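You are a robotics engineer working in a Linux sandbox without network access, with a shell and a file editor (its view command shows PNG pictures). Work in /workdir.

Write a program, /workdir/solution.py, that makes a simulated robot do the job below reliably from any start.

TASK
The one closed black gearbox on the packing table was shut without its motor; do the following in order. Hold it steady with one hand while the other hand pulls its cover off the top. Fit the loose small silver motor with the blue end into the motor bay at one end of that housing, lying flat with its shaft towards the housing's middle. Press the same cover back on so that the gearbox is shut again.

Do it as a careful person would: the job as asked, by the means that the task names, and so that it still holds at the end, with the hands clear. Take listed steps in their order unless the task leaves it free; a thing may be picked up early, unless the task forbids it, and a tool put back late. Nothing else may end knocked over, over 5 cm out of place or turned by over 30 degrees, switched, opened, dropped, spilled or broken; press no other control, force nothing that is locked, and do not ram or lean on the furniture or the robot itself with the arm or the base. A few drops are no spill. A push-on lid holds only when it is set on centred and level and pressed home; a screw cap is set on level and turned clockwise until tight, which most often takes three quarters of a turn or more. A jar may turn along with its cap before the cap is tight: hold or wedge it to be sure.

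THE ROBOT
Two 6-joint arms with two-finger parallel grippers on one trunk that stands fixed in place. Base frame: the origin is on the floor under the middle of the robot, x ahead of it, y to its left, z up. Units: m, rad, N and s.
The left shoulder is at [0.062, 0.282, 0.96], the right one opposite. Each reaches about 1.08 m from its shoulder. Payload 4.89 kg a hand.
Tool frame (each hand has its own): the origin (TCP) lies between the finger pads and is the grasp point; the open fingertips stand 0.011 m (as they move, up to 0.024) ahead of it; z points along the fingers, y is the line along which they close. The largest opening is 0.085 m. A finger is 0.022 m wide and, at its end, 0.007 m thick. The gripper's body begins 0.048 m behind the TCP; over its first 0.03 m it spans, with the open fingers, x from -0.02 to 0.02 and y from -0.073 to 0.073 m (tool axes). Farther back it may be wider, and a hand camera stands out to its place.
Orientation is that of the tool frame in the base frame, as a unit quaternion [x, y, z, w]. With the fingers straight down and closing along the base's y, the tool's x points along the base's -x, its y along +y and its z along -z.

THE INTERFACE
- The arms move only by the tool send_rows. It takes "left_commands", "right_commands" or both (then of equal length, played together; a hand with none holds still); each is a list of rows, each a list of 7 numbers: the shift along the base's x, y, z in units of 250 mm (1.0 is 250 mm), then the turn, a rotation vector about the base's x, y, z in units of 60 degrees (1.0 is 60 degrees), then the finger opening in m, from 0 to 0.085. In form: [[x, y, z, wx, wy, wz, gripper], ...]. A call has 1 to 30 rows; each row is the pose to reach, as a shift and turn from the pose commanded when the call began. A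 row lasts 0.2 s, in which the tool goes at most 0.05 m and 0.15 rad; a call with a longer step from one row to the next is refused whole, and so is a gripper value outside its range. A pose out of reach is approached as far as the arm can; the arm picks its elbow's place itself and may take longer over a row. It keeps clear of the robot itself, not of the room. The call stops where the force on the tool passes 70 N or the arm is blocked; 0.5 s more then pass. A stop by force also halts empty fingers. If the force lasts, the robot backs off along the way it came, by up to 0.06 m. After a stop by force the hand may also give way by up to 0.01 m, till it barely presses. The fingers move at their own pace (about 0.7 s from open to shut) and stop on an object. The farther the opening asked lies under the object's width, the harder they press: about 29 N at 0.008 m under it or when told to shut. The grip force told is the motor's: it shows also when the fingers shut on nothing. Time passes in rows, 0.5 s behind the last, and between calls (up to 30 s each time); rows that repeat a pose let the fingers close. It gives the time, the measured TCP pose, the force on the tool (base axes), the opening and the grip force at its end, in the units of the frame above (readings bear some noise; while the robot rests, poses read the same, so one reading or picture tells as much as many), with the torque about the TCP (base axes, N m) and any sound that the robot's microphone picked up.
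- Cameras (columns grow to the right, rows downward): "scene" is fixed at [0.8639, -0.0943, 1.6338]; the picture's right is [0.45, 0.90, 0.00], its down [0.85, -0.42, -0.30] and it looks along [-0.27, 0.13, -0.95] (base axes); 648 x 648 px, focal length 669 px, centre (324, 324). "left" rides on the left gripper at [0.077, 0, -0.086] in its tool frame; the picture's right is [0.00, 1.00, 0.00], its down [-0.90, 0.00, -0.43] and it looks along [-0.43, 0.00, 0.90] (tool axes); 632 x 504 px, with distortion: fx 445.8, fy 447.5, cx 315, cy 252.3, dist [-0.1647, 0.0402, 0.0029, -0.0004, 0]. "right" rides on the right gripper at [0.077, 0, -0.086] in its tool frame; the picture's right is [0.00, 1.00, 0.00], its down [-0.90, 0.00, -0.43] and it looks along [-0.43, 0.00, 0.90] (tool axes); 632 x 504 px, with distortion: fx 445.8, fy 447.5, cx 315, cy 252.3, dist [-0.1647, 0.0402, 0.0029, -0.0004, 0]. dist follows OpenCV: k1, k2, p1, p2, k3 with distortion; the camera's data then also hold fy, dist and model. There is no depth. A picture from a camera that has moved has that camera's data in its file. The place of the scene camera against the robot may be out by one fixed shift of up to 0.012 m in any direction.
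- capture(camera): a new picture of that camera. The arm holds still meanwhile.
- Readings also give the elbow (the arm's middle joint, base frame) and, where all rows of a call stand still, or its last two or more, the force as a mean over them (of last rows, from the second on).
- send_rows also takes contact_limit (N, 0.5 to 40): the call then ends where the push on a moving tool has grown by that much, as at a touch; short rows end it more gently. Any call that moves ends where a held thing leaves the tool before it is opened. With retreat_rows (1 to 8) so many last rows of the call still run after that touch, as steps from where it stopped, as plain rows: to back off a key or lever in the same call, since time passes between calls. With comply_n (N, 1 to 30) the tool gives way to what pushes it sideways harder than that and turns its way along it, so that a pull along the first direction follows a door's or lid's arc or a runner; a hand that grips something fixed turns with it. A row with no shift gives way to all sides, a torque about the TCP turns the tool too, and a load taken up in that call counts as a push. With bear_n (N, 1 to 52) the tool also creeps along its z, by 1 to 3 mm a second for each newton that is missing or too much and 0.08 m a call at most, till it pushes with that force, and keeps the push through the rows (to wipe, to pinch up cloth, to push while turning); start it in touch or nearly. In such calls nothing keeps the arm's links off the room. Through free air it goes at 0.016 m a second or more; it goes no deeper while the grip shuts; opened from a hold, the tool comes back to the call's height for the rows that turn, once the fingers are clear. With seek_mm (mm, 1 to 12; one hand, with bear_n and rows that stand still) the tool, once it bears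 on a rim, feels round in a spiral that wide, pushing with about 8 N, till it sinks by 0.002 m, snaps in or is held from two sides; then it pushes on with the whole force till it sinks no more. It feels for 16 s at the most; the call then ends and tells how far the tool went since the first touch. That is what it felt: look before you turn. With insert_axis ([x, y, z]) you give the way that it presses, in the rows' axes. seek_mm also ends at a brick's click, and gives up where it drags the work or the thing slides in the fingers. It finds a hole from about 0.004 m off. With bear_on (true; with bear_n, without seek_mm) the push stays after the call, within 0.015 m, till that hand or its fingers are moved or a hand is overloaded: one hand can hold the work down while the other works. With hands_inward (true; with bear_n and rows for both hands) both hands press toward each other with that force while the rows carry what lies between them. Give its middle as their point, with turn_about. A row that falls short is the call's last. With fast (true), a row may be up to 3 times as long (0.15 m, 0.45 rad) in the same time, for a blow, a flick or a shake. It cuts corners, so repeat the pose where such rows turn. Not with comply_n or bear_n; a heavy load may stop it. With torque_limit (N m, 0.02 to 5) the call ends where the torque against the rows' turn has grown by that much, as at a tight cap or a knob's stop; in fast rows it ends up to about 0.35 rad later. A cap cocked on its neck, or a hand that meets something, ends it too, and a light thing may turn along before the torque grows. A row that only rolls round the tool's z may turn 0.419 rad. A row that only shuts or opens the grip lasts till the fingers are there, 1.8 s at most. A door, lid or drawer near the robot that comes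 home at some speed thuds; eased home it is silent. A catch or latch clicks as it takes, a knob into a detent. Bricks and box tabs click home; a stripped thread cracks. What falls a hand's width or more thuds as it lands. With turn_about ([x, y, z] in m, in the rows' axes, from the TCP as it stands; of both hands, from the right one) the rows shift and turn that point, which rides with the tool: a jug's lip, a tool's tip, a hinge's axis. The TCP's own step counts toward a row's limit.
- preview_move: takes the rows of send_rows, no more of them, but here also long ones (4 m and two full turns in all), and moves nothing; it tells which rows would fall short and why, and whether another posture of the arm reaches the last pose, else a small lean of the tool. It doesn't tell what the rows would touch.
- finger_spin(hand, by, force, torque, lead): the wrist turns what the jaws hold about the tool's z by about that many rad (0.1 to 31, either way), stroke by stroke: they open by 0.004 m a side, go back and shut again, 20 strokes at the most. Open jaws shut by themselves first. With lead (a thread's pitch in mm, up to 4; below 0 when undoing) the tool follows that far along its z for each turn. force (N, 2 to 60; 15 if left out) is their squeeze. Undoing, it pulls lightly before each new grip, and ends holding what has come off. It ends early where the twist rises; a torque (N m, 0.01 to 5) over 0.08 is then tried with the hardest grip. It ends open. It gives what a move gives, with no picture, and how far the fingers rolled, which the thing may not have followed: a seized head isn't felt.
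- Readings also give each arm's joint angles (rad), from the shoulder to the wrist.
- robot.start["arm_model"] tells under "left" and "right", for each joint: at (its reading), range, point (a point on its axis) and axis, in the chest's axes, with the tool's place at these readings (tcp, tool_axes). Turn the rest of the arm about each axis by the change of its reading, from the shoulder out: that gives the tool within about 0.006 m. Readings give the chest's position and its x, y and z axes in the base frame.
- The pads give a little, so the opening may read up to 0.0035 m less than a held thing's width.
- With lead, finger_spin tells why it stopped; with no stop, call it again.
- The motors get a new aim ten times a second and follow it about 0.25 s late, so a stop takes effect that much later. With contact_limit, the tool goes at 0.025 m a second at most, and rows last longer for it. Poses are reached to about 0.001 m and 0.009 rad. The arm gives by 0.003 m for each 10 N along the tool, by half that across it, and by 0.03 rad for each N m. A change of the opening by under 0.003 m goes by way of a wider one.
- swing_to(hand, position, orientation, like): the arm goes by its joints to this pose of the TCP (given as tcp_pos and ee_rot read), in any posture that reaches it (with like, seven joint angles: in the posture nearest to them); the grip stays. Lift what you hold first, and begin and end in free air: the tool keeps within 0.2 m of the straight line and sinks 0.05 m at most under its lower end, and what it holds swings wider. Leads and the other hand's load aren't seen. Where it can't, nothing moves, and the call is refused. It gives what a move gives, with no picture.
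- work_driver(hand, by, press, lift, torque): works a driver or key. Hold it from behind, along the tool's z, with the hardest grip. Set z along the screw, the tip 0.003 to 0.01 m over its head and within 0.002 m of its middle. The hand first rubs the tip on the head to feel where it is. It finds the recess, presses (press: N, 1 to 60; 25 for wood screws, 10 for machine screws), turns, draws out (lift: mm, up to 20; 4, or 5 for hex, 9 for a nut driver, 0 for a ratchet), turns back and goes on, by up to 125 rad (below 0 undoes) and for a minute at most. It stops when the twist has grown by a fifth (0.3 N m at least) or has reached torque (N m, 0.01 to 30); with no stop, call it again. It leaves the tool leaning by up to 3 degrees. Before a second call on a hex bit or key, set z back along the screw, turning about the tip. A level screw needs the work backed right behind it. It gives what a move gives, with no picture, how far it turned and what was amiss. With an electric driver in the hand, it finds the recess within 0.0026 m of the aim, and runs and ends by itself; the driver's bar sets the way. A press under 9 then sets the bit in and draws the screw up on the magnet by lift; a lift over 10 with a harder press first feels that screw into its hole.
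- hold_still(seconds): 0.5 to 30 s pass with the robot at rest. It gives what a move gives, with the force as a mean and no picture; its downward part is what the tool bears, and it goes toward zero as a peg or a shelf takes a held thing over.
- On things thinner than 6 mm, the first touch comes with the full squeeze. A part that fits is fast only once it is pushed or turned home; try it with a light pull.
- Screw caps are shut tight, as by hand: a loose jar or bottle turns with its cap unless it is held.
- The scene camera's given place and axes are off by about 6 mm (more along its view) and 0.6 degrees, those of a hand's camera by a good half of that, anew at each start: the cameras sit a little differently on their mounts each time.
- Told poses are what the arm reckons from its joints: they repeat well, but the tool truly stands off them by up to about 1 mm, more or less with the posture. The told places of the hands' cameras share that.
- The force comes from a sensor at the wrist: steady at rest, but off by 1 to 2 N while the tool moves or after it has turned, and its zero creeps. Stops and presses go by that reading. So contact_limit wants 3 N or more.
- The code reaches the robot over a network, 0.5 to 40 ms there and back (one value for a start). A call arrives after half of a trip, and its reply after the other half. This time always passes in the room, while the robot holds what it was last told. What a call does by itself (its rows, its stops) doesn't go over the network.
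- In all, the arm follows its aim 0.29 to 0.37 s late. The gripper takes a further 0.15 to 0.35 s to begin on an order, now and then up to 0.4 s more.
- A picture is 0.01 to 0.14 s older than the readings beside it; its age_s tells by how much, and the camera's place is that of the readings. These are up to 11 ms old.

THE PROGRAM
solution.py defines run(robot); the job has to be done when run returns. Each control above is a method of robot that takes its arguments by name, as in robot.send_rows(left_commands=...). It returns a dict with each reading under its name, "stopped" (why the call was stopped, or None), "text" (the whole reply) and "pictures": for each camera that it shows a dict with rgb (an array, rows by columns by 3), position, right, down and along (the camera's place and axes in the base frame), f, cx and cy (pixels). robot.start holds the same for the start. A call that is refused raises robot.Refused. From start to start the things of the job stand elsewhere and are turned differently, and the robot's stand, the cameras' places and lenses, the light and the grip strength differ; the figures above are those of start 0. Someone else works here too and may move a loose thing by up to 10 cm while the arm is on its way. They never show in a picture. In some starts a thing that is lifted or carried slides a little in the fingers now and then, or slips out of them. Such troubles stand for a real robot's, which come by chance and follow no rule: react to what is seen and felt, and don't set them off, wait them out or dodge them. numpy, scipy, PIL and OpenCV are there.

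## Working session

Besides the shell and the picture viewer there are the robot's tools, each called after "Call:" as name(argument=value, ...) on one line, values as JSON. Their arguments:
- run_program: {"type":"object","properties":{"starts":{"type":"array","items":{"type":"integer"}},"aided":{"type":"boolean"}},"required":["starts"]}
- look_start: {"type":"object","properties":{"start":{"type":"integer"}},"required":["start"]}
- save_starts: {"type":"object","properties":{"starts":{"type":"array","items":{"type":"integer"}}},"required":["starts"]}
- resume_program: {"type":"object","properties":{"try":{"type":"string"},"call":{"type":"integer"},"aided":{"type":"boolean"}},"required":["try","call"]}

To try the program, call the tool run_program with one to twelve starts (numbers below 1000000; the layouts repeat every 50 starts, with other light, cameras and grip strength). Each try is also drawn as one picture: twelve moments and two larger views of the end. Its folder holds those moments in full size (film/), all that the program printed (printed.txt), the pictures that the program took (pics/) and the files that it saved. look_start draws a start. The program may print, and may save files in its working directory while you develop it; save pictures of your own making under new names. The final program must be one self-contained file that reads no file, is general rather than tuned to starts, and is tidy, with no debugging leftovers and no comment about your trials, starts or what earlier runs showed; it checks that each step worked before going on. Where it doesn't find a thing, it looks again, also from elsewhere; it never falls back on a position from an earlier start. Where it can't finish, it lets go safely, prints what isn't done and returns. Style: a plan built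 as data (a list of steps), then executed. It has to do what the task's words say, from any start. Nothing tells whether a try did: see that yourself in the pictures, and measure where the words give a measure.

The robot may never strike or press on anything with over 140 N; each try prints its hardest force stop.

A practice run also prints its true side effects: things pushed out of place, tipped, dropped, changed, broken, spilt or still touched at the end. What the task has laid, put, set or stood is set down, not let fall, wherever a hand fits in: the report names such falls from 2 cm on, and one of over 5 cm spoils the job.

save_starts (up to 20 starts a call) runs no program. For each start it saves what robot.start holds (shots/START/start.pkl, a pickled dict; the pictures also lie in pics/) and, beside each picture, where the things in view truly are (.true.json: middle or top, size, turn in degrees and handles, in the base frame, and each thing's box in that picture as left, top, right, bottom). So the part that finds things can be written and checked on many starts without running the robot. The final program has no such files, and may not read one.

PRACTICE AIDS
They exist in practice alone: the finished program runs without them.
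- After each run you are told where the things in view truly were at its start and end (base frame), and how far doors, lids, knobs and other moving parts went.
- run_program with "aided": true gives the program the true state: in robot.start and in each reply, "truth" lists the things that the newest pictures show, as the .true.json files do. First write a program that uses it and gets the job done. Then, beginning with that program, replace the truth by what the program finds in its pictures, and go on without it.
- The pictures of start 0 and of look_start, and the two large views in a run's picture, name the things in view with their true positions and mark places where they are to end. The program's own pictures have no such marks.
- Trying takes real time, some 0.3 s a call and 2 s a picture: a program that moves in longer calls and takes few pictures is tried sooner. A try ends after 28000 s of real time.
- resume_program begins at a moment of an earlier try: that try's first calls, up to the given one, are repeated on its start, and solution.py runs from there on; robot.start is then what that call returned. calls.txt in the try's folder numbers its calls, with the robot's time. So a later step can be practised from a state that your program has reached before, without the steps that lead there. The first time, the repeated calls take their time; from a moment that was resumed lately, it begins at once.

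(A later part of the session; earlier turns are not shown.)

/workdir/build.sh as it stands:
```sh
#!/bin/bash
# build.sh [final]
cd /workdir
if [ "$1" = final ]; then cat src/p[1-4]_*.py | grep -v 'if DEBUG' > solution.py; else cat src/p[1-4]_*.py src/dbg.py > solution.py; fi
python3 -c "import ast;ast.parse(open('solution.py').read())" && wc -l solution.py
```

```bash
cd /workdir && cat src/p4_job.py
```

```text
# ---------------------------------------------------------------- the job

ATTEMPTS = 8
BENCH_HEIGHT = 0.76      # a table's customary height, which serves until the top is felt
EMPTY = 0.012            # fingers that shut further than this hold nothing
HOVER = 0.05             # the hand waits and looks this far back from a grip
CARRY_HEIGHT = 0.027     # a carried part passes over all the others
OVERHANG_START = 0.020   # along the gearbox: from here on it stands out over the edge
VISE_TIPS = 0.025        # along the gearbox: how far the holding fingers reach
VISE_TOP = 0.0085        # their upper edge stays under the seam between housing and cover
VISE_BACK = 0.04         # from this far back they are clear of the housing
SEAT = (-0.0418, 0.0, 0.0024)   # the fitted motor's place in the housing

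GEARBOX_GRIPS = [Grip(twist, tilt, -0.01, 0.003, 0.012, 0.05)
                 for twist in (0, np.pi) for tilt in np.radians([0, 8, 16, 24, 32])]
LOOSE_COVER_GRIPS = [Grip(twist, tilt, along, 0.0015, 0.008, 0.04)
                     for twist in (0, np.pi) for tilt in np.radians([0, 15, 30])
                     for along in (-0.005, -0.045)]
LOOSE_MOTOR_GRIPS = [Grip(twist, tilt, 0.003 * abs(np.sin(twist)), 0.002, 0.0075,
                          0.038 + 0.016 * abs(np.sin(twist)))
                     for twist in np.radians(np.arange(-180, 180, 10))
                     for tilt in np.radians([0, 10, 20, 30, 35, 40])]
PRESSING_GRIPS = [Grip(twist, tilt, 0.0, 0.038, 0.04, 0.0)
                  for twist in np.radians([0, 90, 180, -90]) for tilt in np.radians([0, 15, 30])]
PULLING_GRIP = Grip(0, 0, 0.038, 0.0015, 0.006, 0.045)
FITTING_GRIP = Grip(0, 0, 0.002, 0.0055, 0.0075, 0.04)
LIFTING_OUT_GRIP = Grip(0, 0, -0.002, 0.0095, 0.011, 0.04)
CLOSING_GRIP = Grip(0, 0, 0.0, 0.0015, 0.006, 0.047)

Hold = namedtuple("Hold", "part grip width origin")


class Job:
    """What is known of the table and the parts, and the ways of handling them."""

    def __init__(self, robot):
        readings = dict(robot.start)
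        self.left, self.right = Hand(robot, "left", readings), Hand(robot, "right", readings)
        self.table = None
        self.site = None     # where the gearbox is worked on
        self.home = None     # where it stood before
        self.places = {}     # where each part that lies on the table was last seen
        self.held = None     # what the right hand holds
        self.motor_fitted = False
        self.mishaps = 0

    @property
    def clamped(self):
        """The housing counts as a part of its own while the left hand holds it."""
        return HOUSING in self.places

    # ---- keeping clear of things

    def gap(self, centres, radii, ignore):
        """The gap between spheres and the tall things, the other parts and the left hand."""
        gaps = [self.table.clearance(centres, radii)]
        for part, place in self.places.items():
            if part is not ignore:
                local = place.local(centres)
                nearest = np.clip(local, part.corners.min(axis=0), part.corners.max(axis=0))
                gaps.append(np.min(np.linalg.norm(local - nearest, axis=1) - radii))
        vise = hand_spheres(self.left.opening)
        others = self.left.point + vise[:, :3] @ self.left.axes.T
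        distances = np.linalg.norm(centres[:, None] - others, axis=2) - vise[:, 3]
        return min(*gaps, np.min(distances.min(axis=1) - radii))

    def clearance(self, pose, opening, ignore=None):
        """The gap between the right hand, with what it holds, and everything else."""
        spheres = hand_spheres(opening)
        gap = self.gap(pose.point + spheres[:, :3] @ pose.axes.T, spheres[:, 3], ignore)
        if self.held:
            corners = self.held_place(pose).carry(self.held.part.corners)
            gap = min(gap, self.table.clearance(corners, 0.0))
        return gap

    def elbow_room(self, part, place):
        """The gap between a part at this place and everything else, the table's edges too."""
        corners = place.carry(part.corners)
        depth, across, _ = self.table.corner.local(place.point)
        return min(self.gap(corners, 0.0, part), depth - 0.04, -across - 0.04)

    def detours(self, start, goal, loaded):
        """Straight on, by the table's front strip or, with an empty hand, over everything."""
        def in_front(pose):
            depth = self.table.corner.local(pose.point)[0]
            return pose.moved(-heading(self.table.corner.yaw) * max(depth - 0.1, 0.0))

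        def above(pose):
            height = self.table.corner.local(pose.point)[2]
            return self.within_reach(pose.moved(UP * (Table.TALLEST + 0.06 - height)))

        yield from ([], [in_front(start)], [in_front(goal)], [in_front(start), in_front(goal)])
        if not loaded:
            yield [above(start), above(goal)]

    def route(self, start, goal, opening, loaded):
        """Poses from start to goal that keep clear of things, or None."""
        ends = min(self.clearance(start, opening), self.clearance(goal, opening))
        best, best_gap = None, min(ends - MM, 0.002)
        for vias in self.detours(start, goal, loaded):
            legs = [a.line_to(b) for a, b in zip([start] + vias, vias + [goal])]
            if None not in legs:
                poses = sum(legs, [])
                gap = min(self.clearance(pose, opening) for pose in poses)
                if gap > min(ends - MM, 0.02):
                    return poses
                if gap > best_gap:
                    best, best_gap = poses, gap
        return best

    def travel(self, goal):
        """Take the right hand to a pose, and stop there."""
        poses = self.route(self.right.pose, goal, self.right.grip, self.held is not None)
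        if poses is None:
            raise Trouble("there is no free way for the right hand")
        stopped = self.right.follow([(pose.point, pose.axes) for pose in poses + poses[-1:]])
        self.check_hold()
        if stopped or np.linalg.norm(self.right.point - goal.point) > 0.008:
            raise Trouble("the right hand was stopped on its way")

    def rise(self, height):
        """Go straight up until the right hand is this high over the table."""
        missing = self.table.corner.point[2] + height - self.right.told[0][2]
        if missing > 0:
            self.travel(self.right.pose.moved(UP * missing))

    def within_reach(self, pose):
        """The pose, drawn towards the shoulder until the arm reaches it easily."""
        inward = unit((SHOULDERS["right"] - pose.point) * (1, 1, 0))
        for pull in np.arange(0, 0.3, 0.01):
            joints = pose.moved(inward * pull).joints
            if joints is not None and joints[2] > 0.35:
                return pose.moved(inward * pull)
        raise Trouble("a pose is out of the right arm's reach")

    # ---- finding the parts

    def on_open_table(self, points):
        reached = np.linalg.norm((points - SHOULDERS["right"])[..., :2], axis=-1) < 1.12
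        if self.clamped:
            reached &= ~HOUSING.near(self.places[HOUSING], points, 5 * MM)
        return reached & self.table.holds(points) & (self.table.room(points) > 0)

    def spot(self, view, part, middle, radius):
        return view.find(part, middle, radius, self.table, self.on_open_table)

    def overviews(self):
        """Views of the whole table, from one place after another."""
        corner = self.table.corner
        self.right.set_grip(0.085)
        for depth, across in ((0.02, -0.2), (0.02, -0.45), (0.02, -0.68),
                              (0.1, -0.55), (0.1, -0.32), (0.1, -0.1)):
            self.travel(self.within_reach(Pose(corner.at(depth, across, 0.3), corner.yaw, 0.15)))
            view = self.right.look()
            self.table.add(view)
            yield view, corner.at(0.2, across)

    def search(self, part):
        """Look all over the table. A motor that shows only its blue end is first upset."""
        blue = None
        for view, middle in self.overviews():
            place = self.spot(view, part, middle, 0.35)
            if place is not None:
                return place
            if part is MOTOR and blue is None:
                blue = view.blue_spot(middle, 0.2, self.on_open_table)
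        if blue is not None:
            self.drag(MOTOR, Place(blue, self.site.yaw))
            raise Trouble("the motor did not lie flat on the table")
        raise Trouble(f"the {part.name} is nowhere to be seen")

    def look_for(self, part):
        """See where a part lies: from here if it is near its last place, else from elsewhere.

        Other loose parts that show beside it are noted too.
        """
        last = self.places.pop(part, None)
        place = None
        if last is not None:
            view = self.right.look()
            place = self.spot(view, part, last.point, 0.13)
            for other in self.places.keys() - {HOUSING}:
                self.places[other] = self.spot(view, other, last.point, 0.13) or self.places[other]
                if DEBUG: dbg_place(self, other, self.places[other], 'other')
        self.places[part] = place or self.search(part)
        if DEBUG: dbg_place(self, part, self.places[part])
        return self.places[part]

    def look_down_on(self, place):
        """A view from straight above the wide end of a gearbox half."""
        wide_end = GEARBOX.corners[:, 0].min()
        self.travel(Pose(place.at(wide_end + CAMERA_BEHIND, 0, 0.065), place.yaw, 0))
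        return self.right.look().keep_to(self.table)

    def measure(self, part):
        """The exact place of the gearbox or of one of its halves."""
        for _ in range(3):
            guess = self.places[part]
            place, match = self.look_down_on(guess).fit_wide_end(part, guess)
            if DEBUG: print('   measure', part.name, round(match, 2)); dbg_place(self, part, place)
            if match < 0.7:
                break
            self.places[part] = place
            if place.distance(guess) < 2.5 * MM:
                return place
        raise Trouble(f"the {part.name} is not seen where it was")

    # ---- picking and placing

    def held_place(self, pose):
        """Where the held part is when the hand is at this pose."""
        upright = Place(np.zeros(3), pose.yaw - self.held.grip.twist)
        return Place(pose.point - self.held.grip.pose(upright).point, upright.yaw)

    def plan_grip(self, part, grips, targets):
        """The easiest grip that can take the part from its place to one of the targets."""
        def strain(pose, opening):
            joints = [pose.joints, pose.backed(HOVER).joints, pose.moved(UP * CARRY_HEIGHT).joints]
            gap = min(self.clearance(at, opening, part) for at in (pose, pose.backed(HOVER)))
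            if gap < 3 * MM or any(q is None for q in joints):
                return np.inf
            return 1.5 * max(0, 0.5 - joints[0][2]) + 40 * max(0, 0.015 - gap)

        def cost(grip):
            skew = abs(wrap(4 * grip.twist)) / 4
            awkward = grip.tilt + 2 * skew + 0.6 * abs(np.sin(grip.twist)) + 0.02 * abs(grip.twist)
            return awkward + strain(grip.pose(self.places[part]), grip.opening)

        for effort, grip in sorted((cost(grip), grip) for grip in grips):
            if effort == np.inf:
                break
            start = grip.pose(self.places[part]).moved(UP * CARRY_HEIGHT)
            for target in targets:
                goal = grip.pose(target)
                if strain(goal, grip.opening) < 0.5 and self.route(
                        start, goal.moved(UP * CARRY_HEIGHT), grip.opening, loaded=True):
                    return grip, target
        return None

    def approach(self, part, grips, targets):
        """Hover over a part and look, until it is seen lying still under the hand.

        Returns a grip and a target, or None if no grip will do where the part lies.
        """
        for _ in range(ATTEMPTS):
            if part not in self.places:
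                self.look_for(part)
            expected, plan = self.places[part], self.plan_grip(part, grips, targets)
            if plan is None:
                return None
            self.right.set_grip(plan[0].opening)
            self.travel(plan[0].pose(expected).backed(HOVER))
            hovering = self.right.point
            seen = self.look_for(part)
            if (seen.distance(expected) < 0.01 and abs(wrap(seen.yaw - expected.yaw)) < 0.2
                    and np.linalg.norm(self.right.point - hovering) < MM):
                return (self.plan_grip(part, [plan[0]], targets)
                        or self.plan_grip(part, grips, targets))
        raise Trouble(f"the {part.name} is not seen at one place twice")

    def grasp(self, part, grip, place, width=None):
        """Go down on a part and shut the fingers on it."""
        pose = grip.pose(place)
        self.right.set_grip(grip.opening)
        self.travel(pose.backed(HOVER * 0.7))
        if self.right.move(pose.point, pose.axes, step=0.005, contact_limit=8):
            raise Trouble(f"the fingers touched something beside the {part.name}")
        self.right.settle(pose.point, pose.axes)
        opening = self.right.set_grip(0.0)
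        if DEBUG: print('   grasp', part.name, np.round(grip, 3), opening, 'err', (self.right.point - pose.point).round(4))
        if opening < EMPTY or (width is not None and abs(opening - width) > 3 * MM):
            raise Trouble(f"the fingers did not close on the {part.name} as they should")
        self.held = Hold(part, grip, opening, place)
        self.places.pop(part, None)

    def check_hold(self):
        if self.held and self.right.opening < EMPTY:
            raise Trouble(f"the {self.held.part.name} slipped out of the fingers")

    def carry(self, target):
        """Take the held part to a point above the target."""
        goal = self.held.grip.pose(target)
        self.rise(goal.point[2] - target.point[2] + CARRY_HEIGHT)
        if DEBUG: dbg_fault(self, target)
        self.travel(goal.moved(UP * CARRY_HEIGHT))

    def set_down(self, expect_room=True):
        """Lower the held part until something bears it, let go, and draw back."""
        def height():
            pose = self.right.pose._replace(point=self.right.point)
            return self.table.corner.local(self.held_place(pose).point)[2]

        if not self.right.shift(-UP * (height() - 2 * MM), step=0.004, rest=0, contact_limit=5):
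            self.right.feel(-UP * 5 * MM)
        if DEBUG: print('   down', self.held.part.name, round(height() * 1000, 1))
        self.check_hold()
        if expect_room and not self.motor_fitted and height() > 0.012:
            self.places.pop(MOTOR, None)
            raise Trouble(f"something lies where the {self.held.part.name} was to go")
        self.release()

    def release(self, opening=None):
        """Open the fingers, note that what they held lies under them, and draw back."""
        if self.held:
            place = self.held_place(self.right.pose)
< truncated lines 308-375 >
...uld")

    def free_spots(self, part):
        """Places near the work site where a part is easy to grip, the handiest first."""
        corner = self.table.corner
        spots = [corner.at(depth, across)
                 for across in (-0.21, -0.25, -0.29, -0.33, -0.37) for depth in (0.14, 0.1, 0.18)]
        others = [place for other, place in self.places.items() if other is not part]
        free = [spot for spot in spots
                if all(np.abs(place.local(spot)[:2] / (0.125, 0.08)).max() > 1 for place in others)]
        twists = np.radians([0, -30, 30, -60, -90, 60, -120, -150, 90, 180, 120, 150])
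        return [Place(spot, self.site.yaw + twist) for spot in free[:3] for twist in twists]

    def stage(self, part):
        grips = LOOSE_MOTOR_GRIPS if part is MOTOR else LOOSE_COVER_GRIPS
        self.relocate(part, grips, self.free_spots(part), 0.04)

    def fetch(self, part, grip, target, width):
        """Pick a part up with the given grip, if need be by way of a handier place."""
        if self.approach(part, [grip], [target]) is None:
            self.stage(part)
            if self.approach(part, [grip], [target]) is None:
                raise Trouble(f"the {part.name} cannot be gripped as it has to be")
        self.grasp(part, grip, self.places[part], width)

    # ---- the holding hand

    def vise_pose(self, place, back=0.0, up=0.0):
        """The left hand lies level and points at the housing's narrow end, its camera on top."""
        edge = -self.table.corner.local(place.point)[1]
        tips = max(VISE_TIPS, edge + 4 * MM)
        ahead = heading(place.yaw)
        return (place.at(tips + tip_reach(0) + back, 0, VISE_TOP - 0.011 + up),
                frame(-ahead, np.cross(UP, ahead)))

    def unclamp(self):
        self.left.set_grip(0.045)
        if self.clamped:
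            self.places[GEARBOX] = self.places.pop(HOUSING)
        self.left.go(*self.vise_pose(self.site, back=VISE_BACK), step=0.01)


# ---------------------------------------------------------------- the steps

def find_table(job):
    """See the table's corner with the left hand's camera, then take that hand aside."""
    for hand in (job.right, job.left):
        hand.go(np.append(hand.point[:2], 1.15))
    lookouts = [(0.52, 0.22, 1.15), (0.44, 0.28, 1.22), (0.58, 0.14, 1.2)]
    job.left.go(np.array(lookouts[job.mishaps % len(lookouts)]), aim(0.0))
    table = Table(job.left.look(), BENCH_HEIGHT)
    job.left.go(table.corner.at(0.2, 0.15, 0.35))
    job.table = table


def gauge_table(job):
    """Find the right camera's true mount, and feel the table's height."""
    table, hand = job.table, job.right
    yaw = table.corner.yaw + np.pi / 2
    spot = table.bare_spot(table.corner.at(0.13, -0.14 - 0.07 * (job.mishaps % 3)))
    hand.set_grip(0.085)
    job.travel(job.within_reach(Pose(spot + UP * 0.2, yaw, 0)))
    job.travel(Pose(spot + UP * 0.05, yaw, 0))
    shift, match = View(hand.picture()).camera_error(hand)
    if DEBUG: print('   camera', shift * 1000, match)
    if match < 0.6 or np.linalg.norm(shift) > 0.02:
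        raise Trouble("the fingers are not seen clearly against the table")
    hand.camera_shift = shift

    hand.set_grip(0.0)
    touched = hand.feel(-UP * 0.06)
    height = hand.point[2] - tip_reach(0)
    hand.go(spot + UP * 0.08)
    if DEBUG: print('   height', height)
    if not touched:
        raise Trouble("the table was not felt where it was seen")
    job.table = Table(job.left.view, height)


def choose_site(job):
    """Sight the table's left edge from close by, at a place that both arms reach well."""
    table = job.table
    depth = np.clip(0.585 - table.corner.point @ heading(table.corner.yaw), 0.14, 0.24)
    edge = table.corner.shifted(depth)
    job.right.set_grip(0.085)
    job.travel(Pose(edge.at(0, -0.03, 0.08 + 0.02 * (job.mishaps % 3)), edge.yaw + np.pi / 2, 0))
    view = job.right.look()
    (offset, twist), match, _ = view.fit(
        view.wood, [block((-70, 70), (0, 60), (0,))],
        lambda points, values: Place(edge.at(0, values[0]), edge.yaw + values[1]).carry(points),
        [0, 0], [0.02, 0.05], [40, 20, 8, 3, 3], lambda points: points[:, 1] < 0.1 * MM)
    if DEBUG: print('   edge', offset, np.degrees(edge.yaw + twist), match, edge.at(0, offset) @ heading(np.pi * .75))
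    if match < 0.5:
        raise Trouble("the table's left edge is not seen clearly")
    edge = Place(edge.at(0, offset), edge.yaw + twist)
    table.corner = edge.shifted(-depth)
    job.site = Place(edge.at(0, -OVERHANG_START), edge.yaw + np.pi / 2)


def survey(job):
    """Map the table, and find the gearbox and the motor on it."""
    views = list(islice(job.overviews(), 3))
    for part in (GEARBOX, MOTOR):
        sightings = (job.spot(view, part, middle, 0.3) for view, middle in views)
        job.places[part] = next(filter(None, sightings), None) or job.search(part)
        if DEBUG: dbg_place(job, part, job.places[part])


def ready_vise(job):
    """Turn the left arm so that its hand lies level beside the table's edge."""
    point, axes = job.vise_pose(job.site, back=VISE_BACK, up=0.1)
    entry, entry_axes = point + heading(job.table.corner.yaw) * 0.08, turn(UP * 0.5) @ axes
    angles = joint_angles("left", entry, entry_axes, flip=-1)
    if angles is None:
        raise Trouble("the left hand cannot reach the table's edge")
    job.left.swing(entry, entry_axes, angles)
    job.left.set_grip(0.045)
    job.left.go(point, axes)
    job.left.go(point - UP * 0.1)


def clear_site(job):
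    """Move the motor if it lies where the gearbox or its cover has to go."""
    if job.motor_fitted:
        return
    along, across, _ = job.site.local((job.places.get(MOTOR) or job.look_for(MOTOR)).point)
    if along > -0.15 and -0.08 < across < 0.14:
        job.stage(MOTOR)


def bring_gearbox(job):
    if not job.clamped:
        job.relocate(GEARBOX, GEARBOX_GRIPS, [job.site], 0.007)


def hold_housing(job):
    """Shut the left hand on the housing's narrow end, under the seam."""
    if job.clamped:
        return
    place = job.measure(GEARBOX)
    job.left.go(*job.vise_pose(place, back=VISE_BACK))
    point, axes = job.vise_pose(place)
    blocked = job.left.move(point, axes, step=0.005, contact_limit=6)
    if not blocked:
        job.left.settle(point, axes)
    if blocked or abs(job.left.set_grip(0.0) - NARROW) > 2.5 * MM:
        job.unclamp()
        raise Trouble("the left hand did not get hold of the housing")
    job.places[HOUSING] = job.places.pop(GEARBOX)


def pull_cover(job):
    """Pull the cover straight up off the held housing, and lay it down beside it."""
    hand, housing = job.right, job.places[HOUSING]
    hand.set_grip(PULLING_GRIP.opening)
    view = job.look_down_on(housing)
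    if DEBUG: print('   open?', view.fit_wide_end(HOUSING, housing)[1], view.fit_wide_end(GEARBOX, housing)[1])
    if view.fit_wide_end(HOUSING, housing)[1] > max(0.8, view.fit_wide_end(GEARBOX, housing)[1]):
        return
    rim, aside = housing.shifted(up=HOUSING.height), housing.shifted(-0.048, 0.065)
    if view.blue_spot(aside.point, 0.09, lambda at: COVER.near(aside, at, 0.02)) is not None:
        job.places.pop(MOTOR, None)
        raise Trouble("the motor lies where the cover has to go")
    job.grasp(COVER, PULLING_GRIP, rim, NARROW)
    resting = job.left.force[2]
    hand.shift(UP * 0.02, step=0.002, rest=2, contact_limit=35)
    if DEBUG: print('   pull', job.left.force, hand.force, job.left.opening, hand.opening)
    job.check_hold()
    if job.left.opening < EMPTY:
        job.unclamp()
        job.places.pop(GEARBOX)
        job.held = job.held._replace(part=GEARBOX)
        raise Trouble("the housing slipped out of the left hand")
    if job.left.force[2] - resting > 4:
        hand.move(PULLING_GRIP.pose(rim).point, step=0.004)
        job.release()
        raise Trouble("the cover did not come off")
    job.carry(aside)
    job.set_down(expect_room=False)
    job.look_for(COVER)


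def clear_bay(job):
    """Drag the motor away if it has fallen on or against the housing and not into its bay."""
    housing = job.places[HOUSING]
    view = job.look_down_on(housing.shifted(-0.045))
    blue = view.blue_spot(housing.at(-0.04), 0.07, lambda at: HOUSING.near(housing, at, 0.028))
    if blue is not None:
        along, across, _ = housing.local(blue)
        if abs(along - SEAT[0] + 0.012) > 0.008 or abs(across) > 0.006:
            job.drag(MOTOR, Place(blue + 0.01 * unit(housing.point - blue), housing.yaw))
            raise Trouble("the motor lay against the housing")


def insert_motor(job):
    """Lower the motor into the bay, slide it up to the bay's front wall, and let it sink in."""
    hand = job.right
    housing = job.measure(HOUSING)
    if hand.view.shows_blue(housing.shifted(*SEAT)):
        return
    entry = housing.shifted(SEAT[0] - 3.5 * MM)
    job.fetch(MOTOR, FITTING_GRIP, entry.shifted(up=0.015), MOTOR_WIDTH)
    job.carry(entry)
    above = FITTING_GRIP.pose(entry).moved(UP * (HOUSING.height + 3 * MM))
    hand.settle(above.point, above.axes)
    hand.feel(-UP * 0.012)
    job.check_hold()
    if DEBUG: print('   rim', housing.local(hand.point)[2] - tip_reach(0), housing.local(hand.point), hand.opening)
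    if housing.local(hand.point)[2] - tip_reach(0) > HOUSING.height + 2.5 * MM:
        raise Trouble("the motor does not go down into the bay")
    hand.shift(UP * 0.9 * MM, rest=2)
    ahead = heading(housing.yaw)
    resting = job.left.force @ ahead
    for _ in range(14):
        hand.shift(ahead * 0.8 * MM, rest=2)
        if DEBUG: print('   slide', (housing.local(hand.point) * 1000).round(1), round(job.left.force @ ahead - resting, 1))
        if job.left.force @ ahead - resting > 1.4:
            job.release(0.03)
            return
    raise Trouble("the bay's front wall was not felt")


def motor_lies_flat(job, housing):
    """Feel with the shut fingertips whether the motor's top is as low as it should be."""
    hand = job.right
    hand.set_grip(0.0)
    job.travel(Pose(housing.at(SEAT[0], 0, tip_reach(0) + 0.035), housing.yaw, 0))
    if not hand.shift(-UP * 0.011, step=0.005, contact_limit=5):
        hand.feel(-UP * 0.012)
    top = housing.local(hand.point)[2] - tip_reach(0)
    hand.go(hand.told[0] + UP * 0.025)
    if DEBUG: print('   motor top', top)
    return abs(top - SEAT[2] - 0.0148) < 1.2 * MM


def seat_motor(job):
    """See and feel that the motor lies flat in the bay; else push it home, or take it out."""
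    hand = job.right
    housing = job.measure(HOUSING)
    seat = housing.shifted(*SEAT)
    job.places.pop(MOTOR, None)
    if not hand.view.shows_blue(seat):
        raise Trouble("the motor's blue end is not seen in the bay")
    job.motor_fitted = motor_lies_flat(job, housing)
    if not job.motor_fitted:
        behind = housing.at(SEAT[0] - 0.038, 0, tip_reach(0) + HOUSING.height + 1.5 * MM)
        hand.go(behind + UP * 0.025)
        hand.settle(behind, aim(housing.yaw))
        hand.feel(heading(housing.yaw) * 0.016)
        hand.go(behind + UP * 0.025, step=0.01)
        job.motor_fitted = motor_lies_flat(job, housing)
    if not job.motor_fitted:
        job.grasp(MOTOR, LIFTING_OUT_GRIP, seat)
        job.carry(job.free_spots(MOTOR)[0])
        job.set_down(expect_room=False)
        raise Trouble("the motor did not lie flat in the bay")


def close_cover(job):
    """Set the cover on the housing, press it home, and try it with a light pull."""
    hand = job.right
    housing = job.measure(HOUSING)
    rim = housing.shifted(up=HOUSING.height)
    job.fetch(COVER, CLOSING_GRIP, rim.shifted(up=0.015), WIDE)
    offset = CLOSING_GRIP.pose(Place(np.zeros(3), 0.0)).point
    for nudge in np.array([0.5, 1.7, -0.7, 2.9, -1.9]) * MM:
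        job.carry(housing.shifted(-0.015))
        true_offset, tilt, match = hand.look().fit_held(COVER, hand, offset)
        if match < 0.7:
            raise Trouble("the cover is not seen clearly in the fingers")
        home = rim.shifted(nudge).carry(true_offset)
        hand.settle(home + UP * 0.009, aim(housing.yaw, tilt))
        resting = job.left.force[2]
        hand.move(home - UP * 0.007, step=0.002, rest=2, contact_limit=25)
        if DEBUG: print('   press', nudge * 1000, ((hand.point - home) * 1000).round(1), hand.force)
        hand.move(home + UP * 0.0035, step=0.003, rest=2)
        if DEBUG: print('   tug', job.left.force[2] - resting, hand.force)
        job.check_hold()
        if job.left.force[2] - resting > 2.2:
            hand.move(home)
            job.release()
            job.places.pop(COVER)
            return
    raise Trouble("the cover did not snap on")


def return_gearbox(job):
    job.unclamp()
    job.relocate(GEARBOX, GEARBOX_GRIPS, [job.home], 0.01)


def withdraw(job):
    job.travel(job.within_reach(job.right.pose.moved(UP * 0.08)))


# ---------------------------------------------------------------- the plan

# A step that fails is tried again, or the plan goes back to the step that it names.
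Step = namedtuple("Step", "name action again_from", defaults=[None])

PLAN = [
    Step("find the table", find_table),
    Step("gauge the table", gauge_table),
    Step("choose the work site", choose_site),
    Step("find the gearbox and the motor", survey),
    Step("ready the holding hand", ready_vise),
    Step("clear the work site", clear_site),
    Step("bring the gearbox to the holding hand", bring_gearbox, again_from=clear_site),
    Step("hold the housing", hold_housing, again_from=clear_site),
    Step("pull the cover off", pull_cover, again_from=clear_site),
    Step("clear the motor bay", clear_bay),
    Step("put the motor into its bay", insert_motor, again_from=clear_bay),
    Step("seat the motor", seat_motor, again_from=clear_bay),
    Step("press the cover back on", close_cover, again_from=pull_cover),
    Step("put the gearbox back", return_gearbox),
    Step("withdraw the hand", withdraw),
]


def run(robot):
    job = Job(robot)
    actions = [step.action for step in PLAN]
    failures = [0] * len(PLAN)
    index, upset = 0, False
    while index < len(PLAN) and max(failures) < ATTEMPTS:
        step = PLAN[index]
        if DEBUG: print('==', step.name, job.right.readings['time'])
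        try:
            if upset:
                job.recover()
            step.action(job)
            index, upset = index + 1, False
        except (Trouble, robot.Refused) as trouble:
            print(f"Could not {step.name}: {trouble}.")
            failures[index] += 1
            job.mishaps += 1
            index, upset = actions.index(step.again_from or step.action), True
    if index == len(PLAN):
        print("The motor is fitted and the gearbox is shut.")
        return
    try:
        job.let_go()
    except (Trouble, robot.Refused) as trouble:
        print(f"Could not let go cleanly: {trouble}.")
    print("Not done:", ", ".join(step.name for step in PLAN[np.argmax(failures):]) + ".")
```

```bash
cd /workdir && sed -n 300,380p src/p4_job.py && ./build.sh final && python3 dev/lint.py && cp solution.py bak/solution_032.py && rm -rf bak/src_032 && cp -r src bak/src_032 && grep -n "DEBUG\|dbg\|open(\|truth" solution.py
```

```text
            self.places.pop(MOTOR, None)
            raise Trouble(f"something lies where the {self.held.part.name} was to go")
        self.release()

    def release(self, opening=None):
        """Open the fingers, note that what they held lies under them, and draw back."""
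        if self.held:
            place = self.held_place(self.right.pose)
            self.places[self.held.part] = place.shifted(up=-self.table.corner.local(place.point)[2])
            opening, self.held = opening or self.held.grip.opening, None
        self.right.set_grip(opening)
        pose = self.right.pose
        height = self.table.corner.local(pose.point)[2]
        self.right.go(pose.backed(np.clip(0.085 - height, 0.0, HOVER)).point, step=0.015)

    def recover(self):
        """After a mishap: take back what is still held, and get the open hand up and clear."""
        if self.held and self.right.set_grip(0.0) > EMPTY:
            self.carry(self.held.origin)
            self.set_down(expect_room=False)
        elif self.table is not None:
            self.release(max(self.right.grip, 0.04))

    def let_go(self):
        """Put down what is held where it is, and open both hands."""
        if self.held and self.right.opening > EMPTY:
            self.set_down(expect_room=False)
        self.right.set_grip(max(self.right.grip, 0.04))
        if self.clamped:
            self.unclamp()

    def drag(self, part, place):
        """Press on a part with the shut fingertips, and slide it to where it has more room."""
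        def room(shift):
            return sum(self.elbow_room(part, Place(place.point + share * shift, place.yaw))
                       for share in (0.5, 1.0))

        self.places[part] = place
        shifts = sorted((0.05 * heading(angle) for angle in np.radians(np.arange(0, 360, 30))),
                        key=room, reverse=True)
        plan = self.plan_grip(part, PRESSING_GRIPS,
                              [Place(place.point + shift, place.yaw) for shift in shifts[:3]])
        if plan is None:
            raise Trouble(f"the {part.name} lies out of reach")
        grip, target = plan
        self.rise(0.085)
        self.right.set_grip(0.0)
        self.travel(grip.pose(place).backed(HOVER / 2))
        self.travel(grip.pose(place))
        touched = self.right.feel(-UP * 0.032)
        if DEBUG: print('   drag', part.name, touched, self.right.point, self.right.force, target.point - place.point)
        if touched:
            self.right.wipe(target.point - place.point)
            self.places[part] = target
        if DEBUG: print('   dragged', self.right.point, self.right.force)
        self.rise(0.085)
        self.right.set_grip(0.05)
        if DEBUG: dbg_truth(self, 'after drag')

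    def relocate(self, part, grips, targets, tolerance):
        """Move a part across the table, and see that it lies at the target."""
        plan = self.approach(part, grips, targets)
        if plan is None:
            self.drag(part, self.search(part))
            raise Trouble(f"the {part.name} could not be gripped where it lay")
        grip, target = plan
        self.grasp(part, grip, self.places[part], None if part is MOTOR else WIDE)
        if part is GEARBOX and self.home is None:
            self.home = self.held.origin
        self.carry(target)
        self.right.settle(*self.right.told)
        self.set_down()
        place = self.look_for(part)
        if place.distance(target) > tolerance or (
                part is not MOTOR and abs(wrap(place.yaw - target.yaw)) > 10 * tolerance):
            raise Trouble(f"the {part.name} did not come to lie where it should")

    def free_spots(self, part):
        """Places near the work site where a part is easy to grip, the handiest first."""
        corner = self.table.corner
        spots = [corner.at(depth, across)
1375 solution.py
unused ['_', '__init__', 'run']
undefined set()
words []
```

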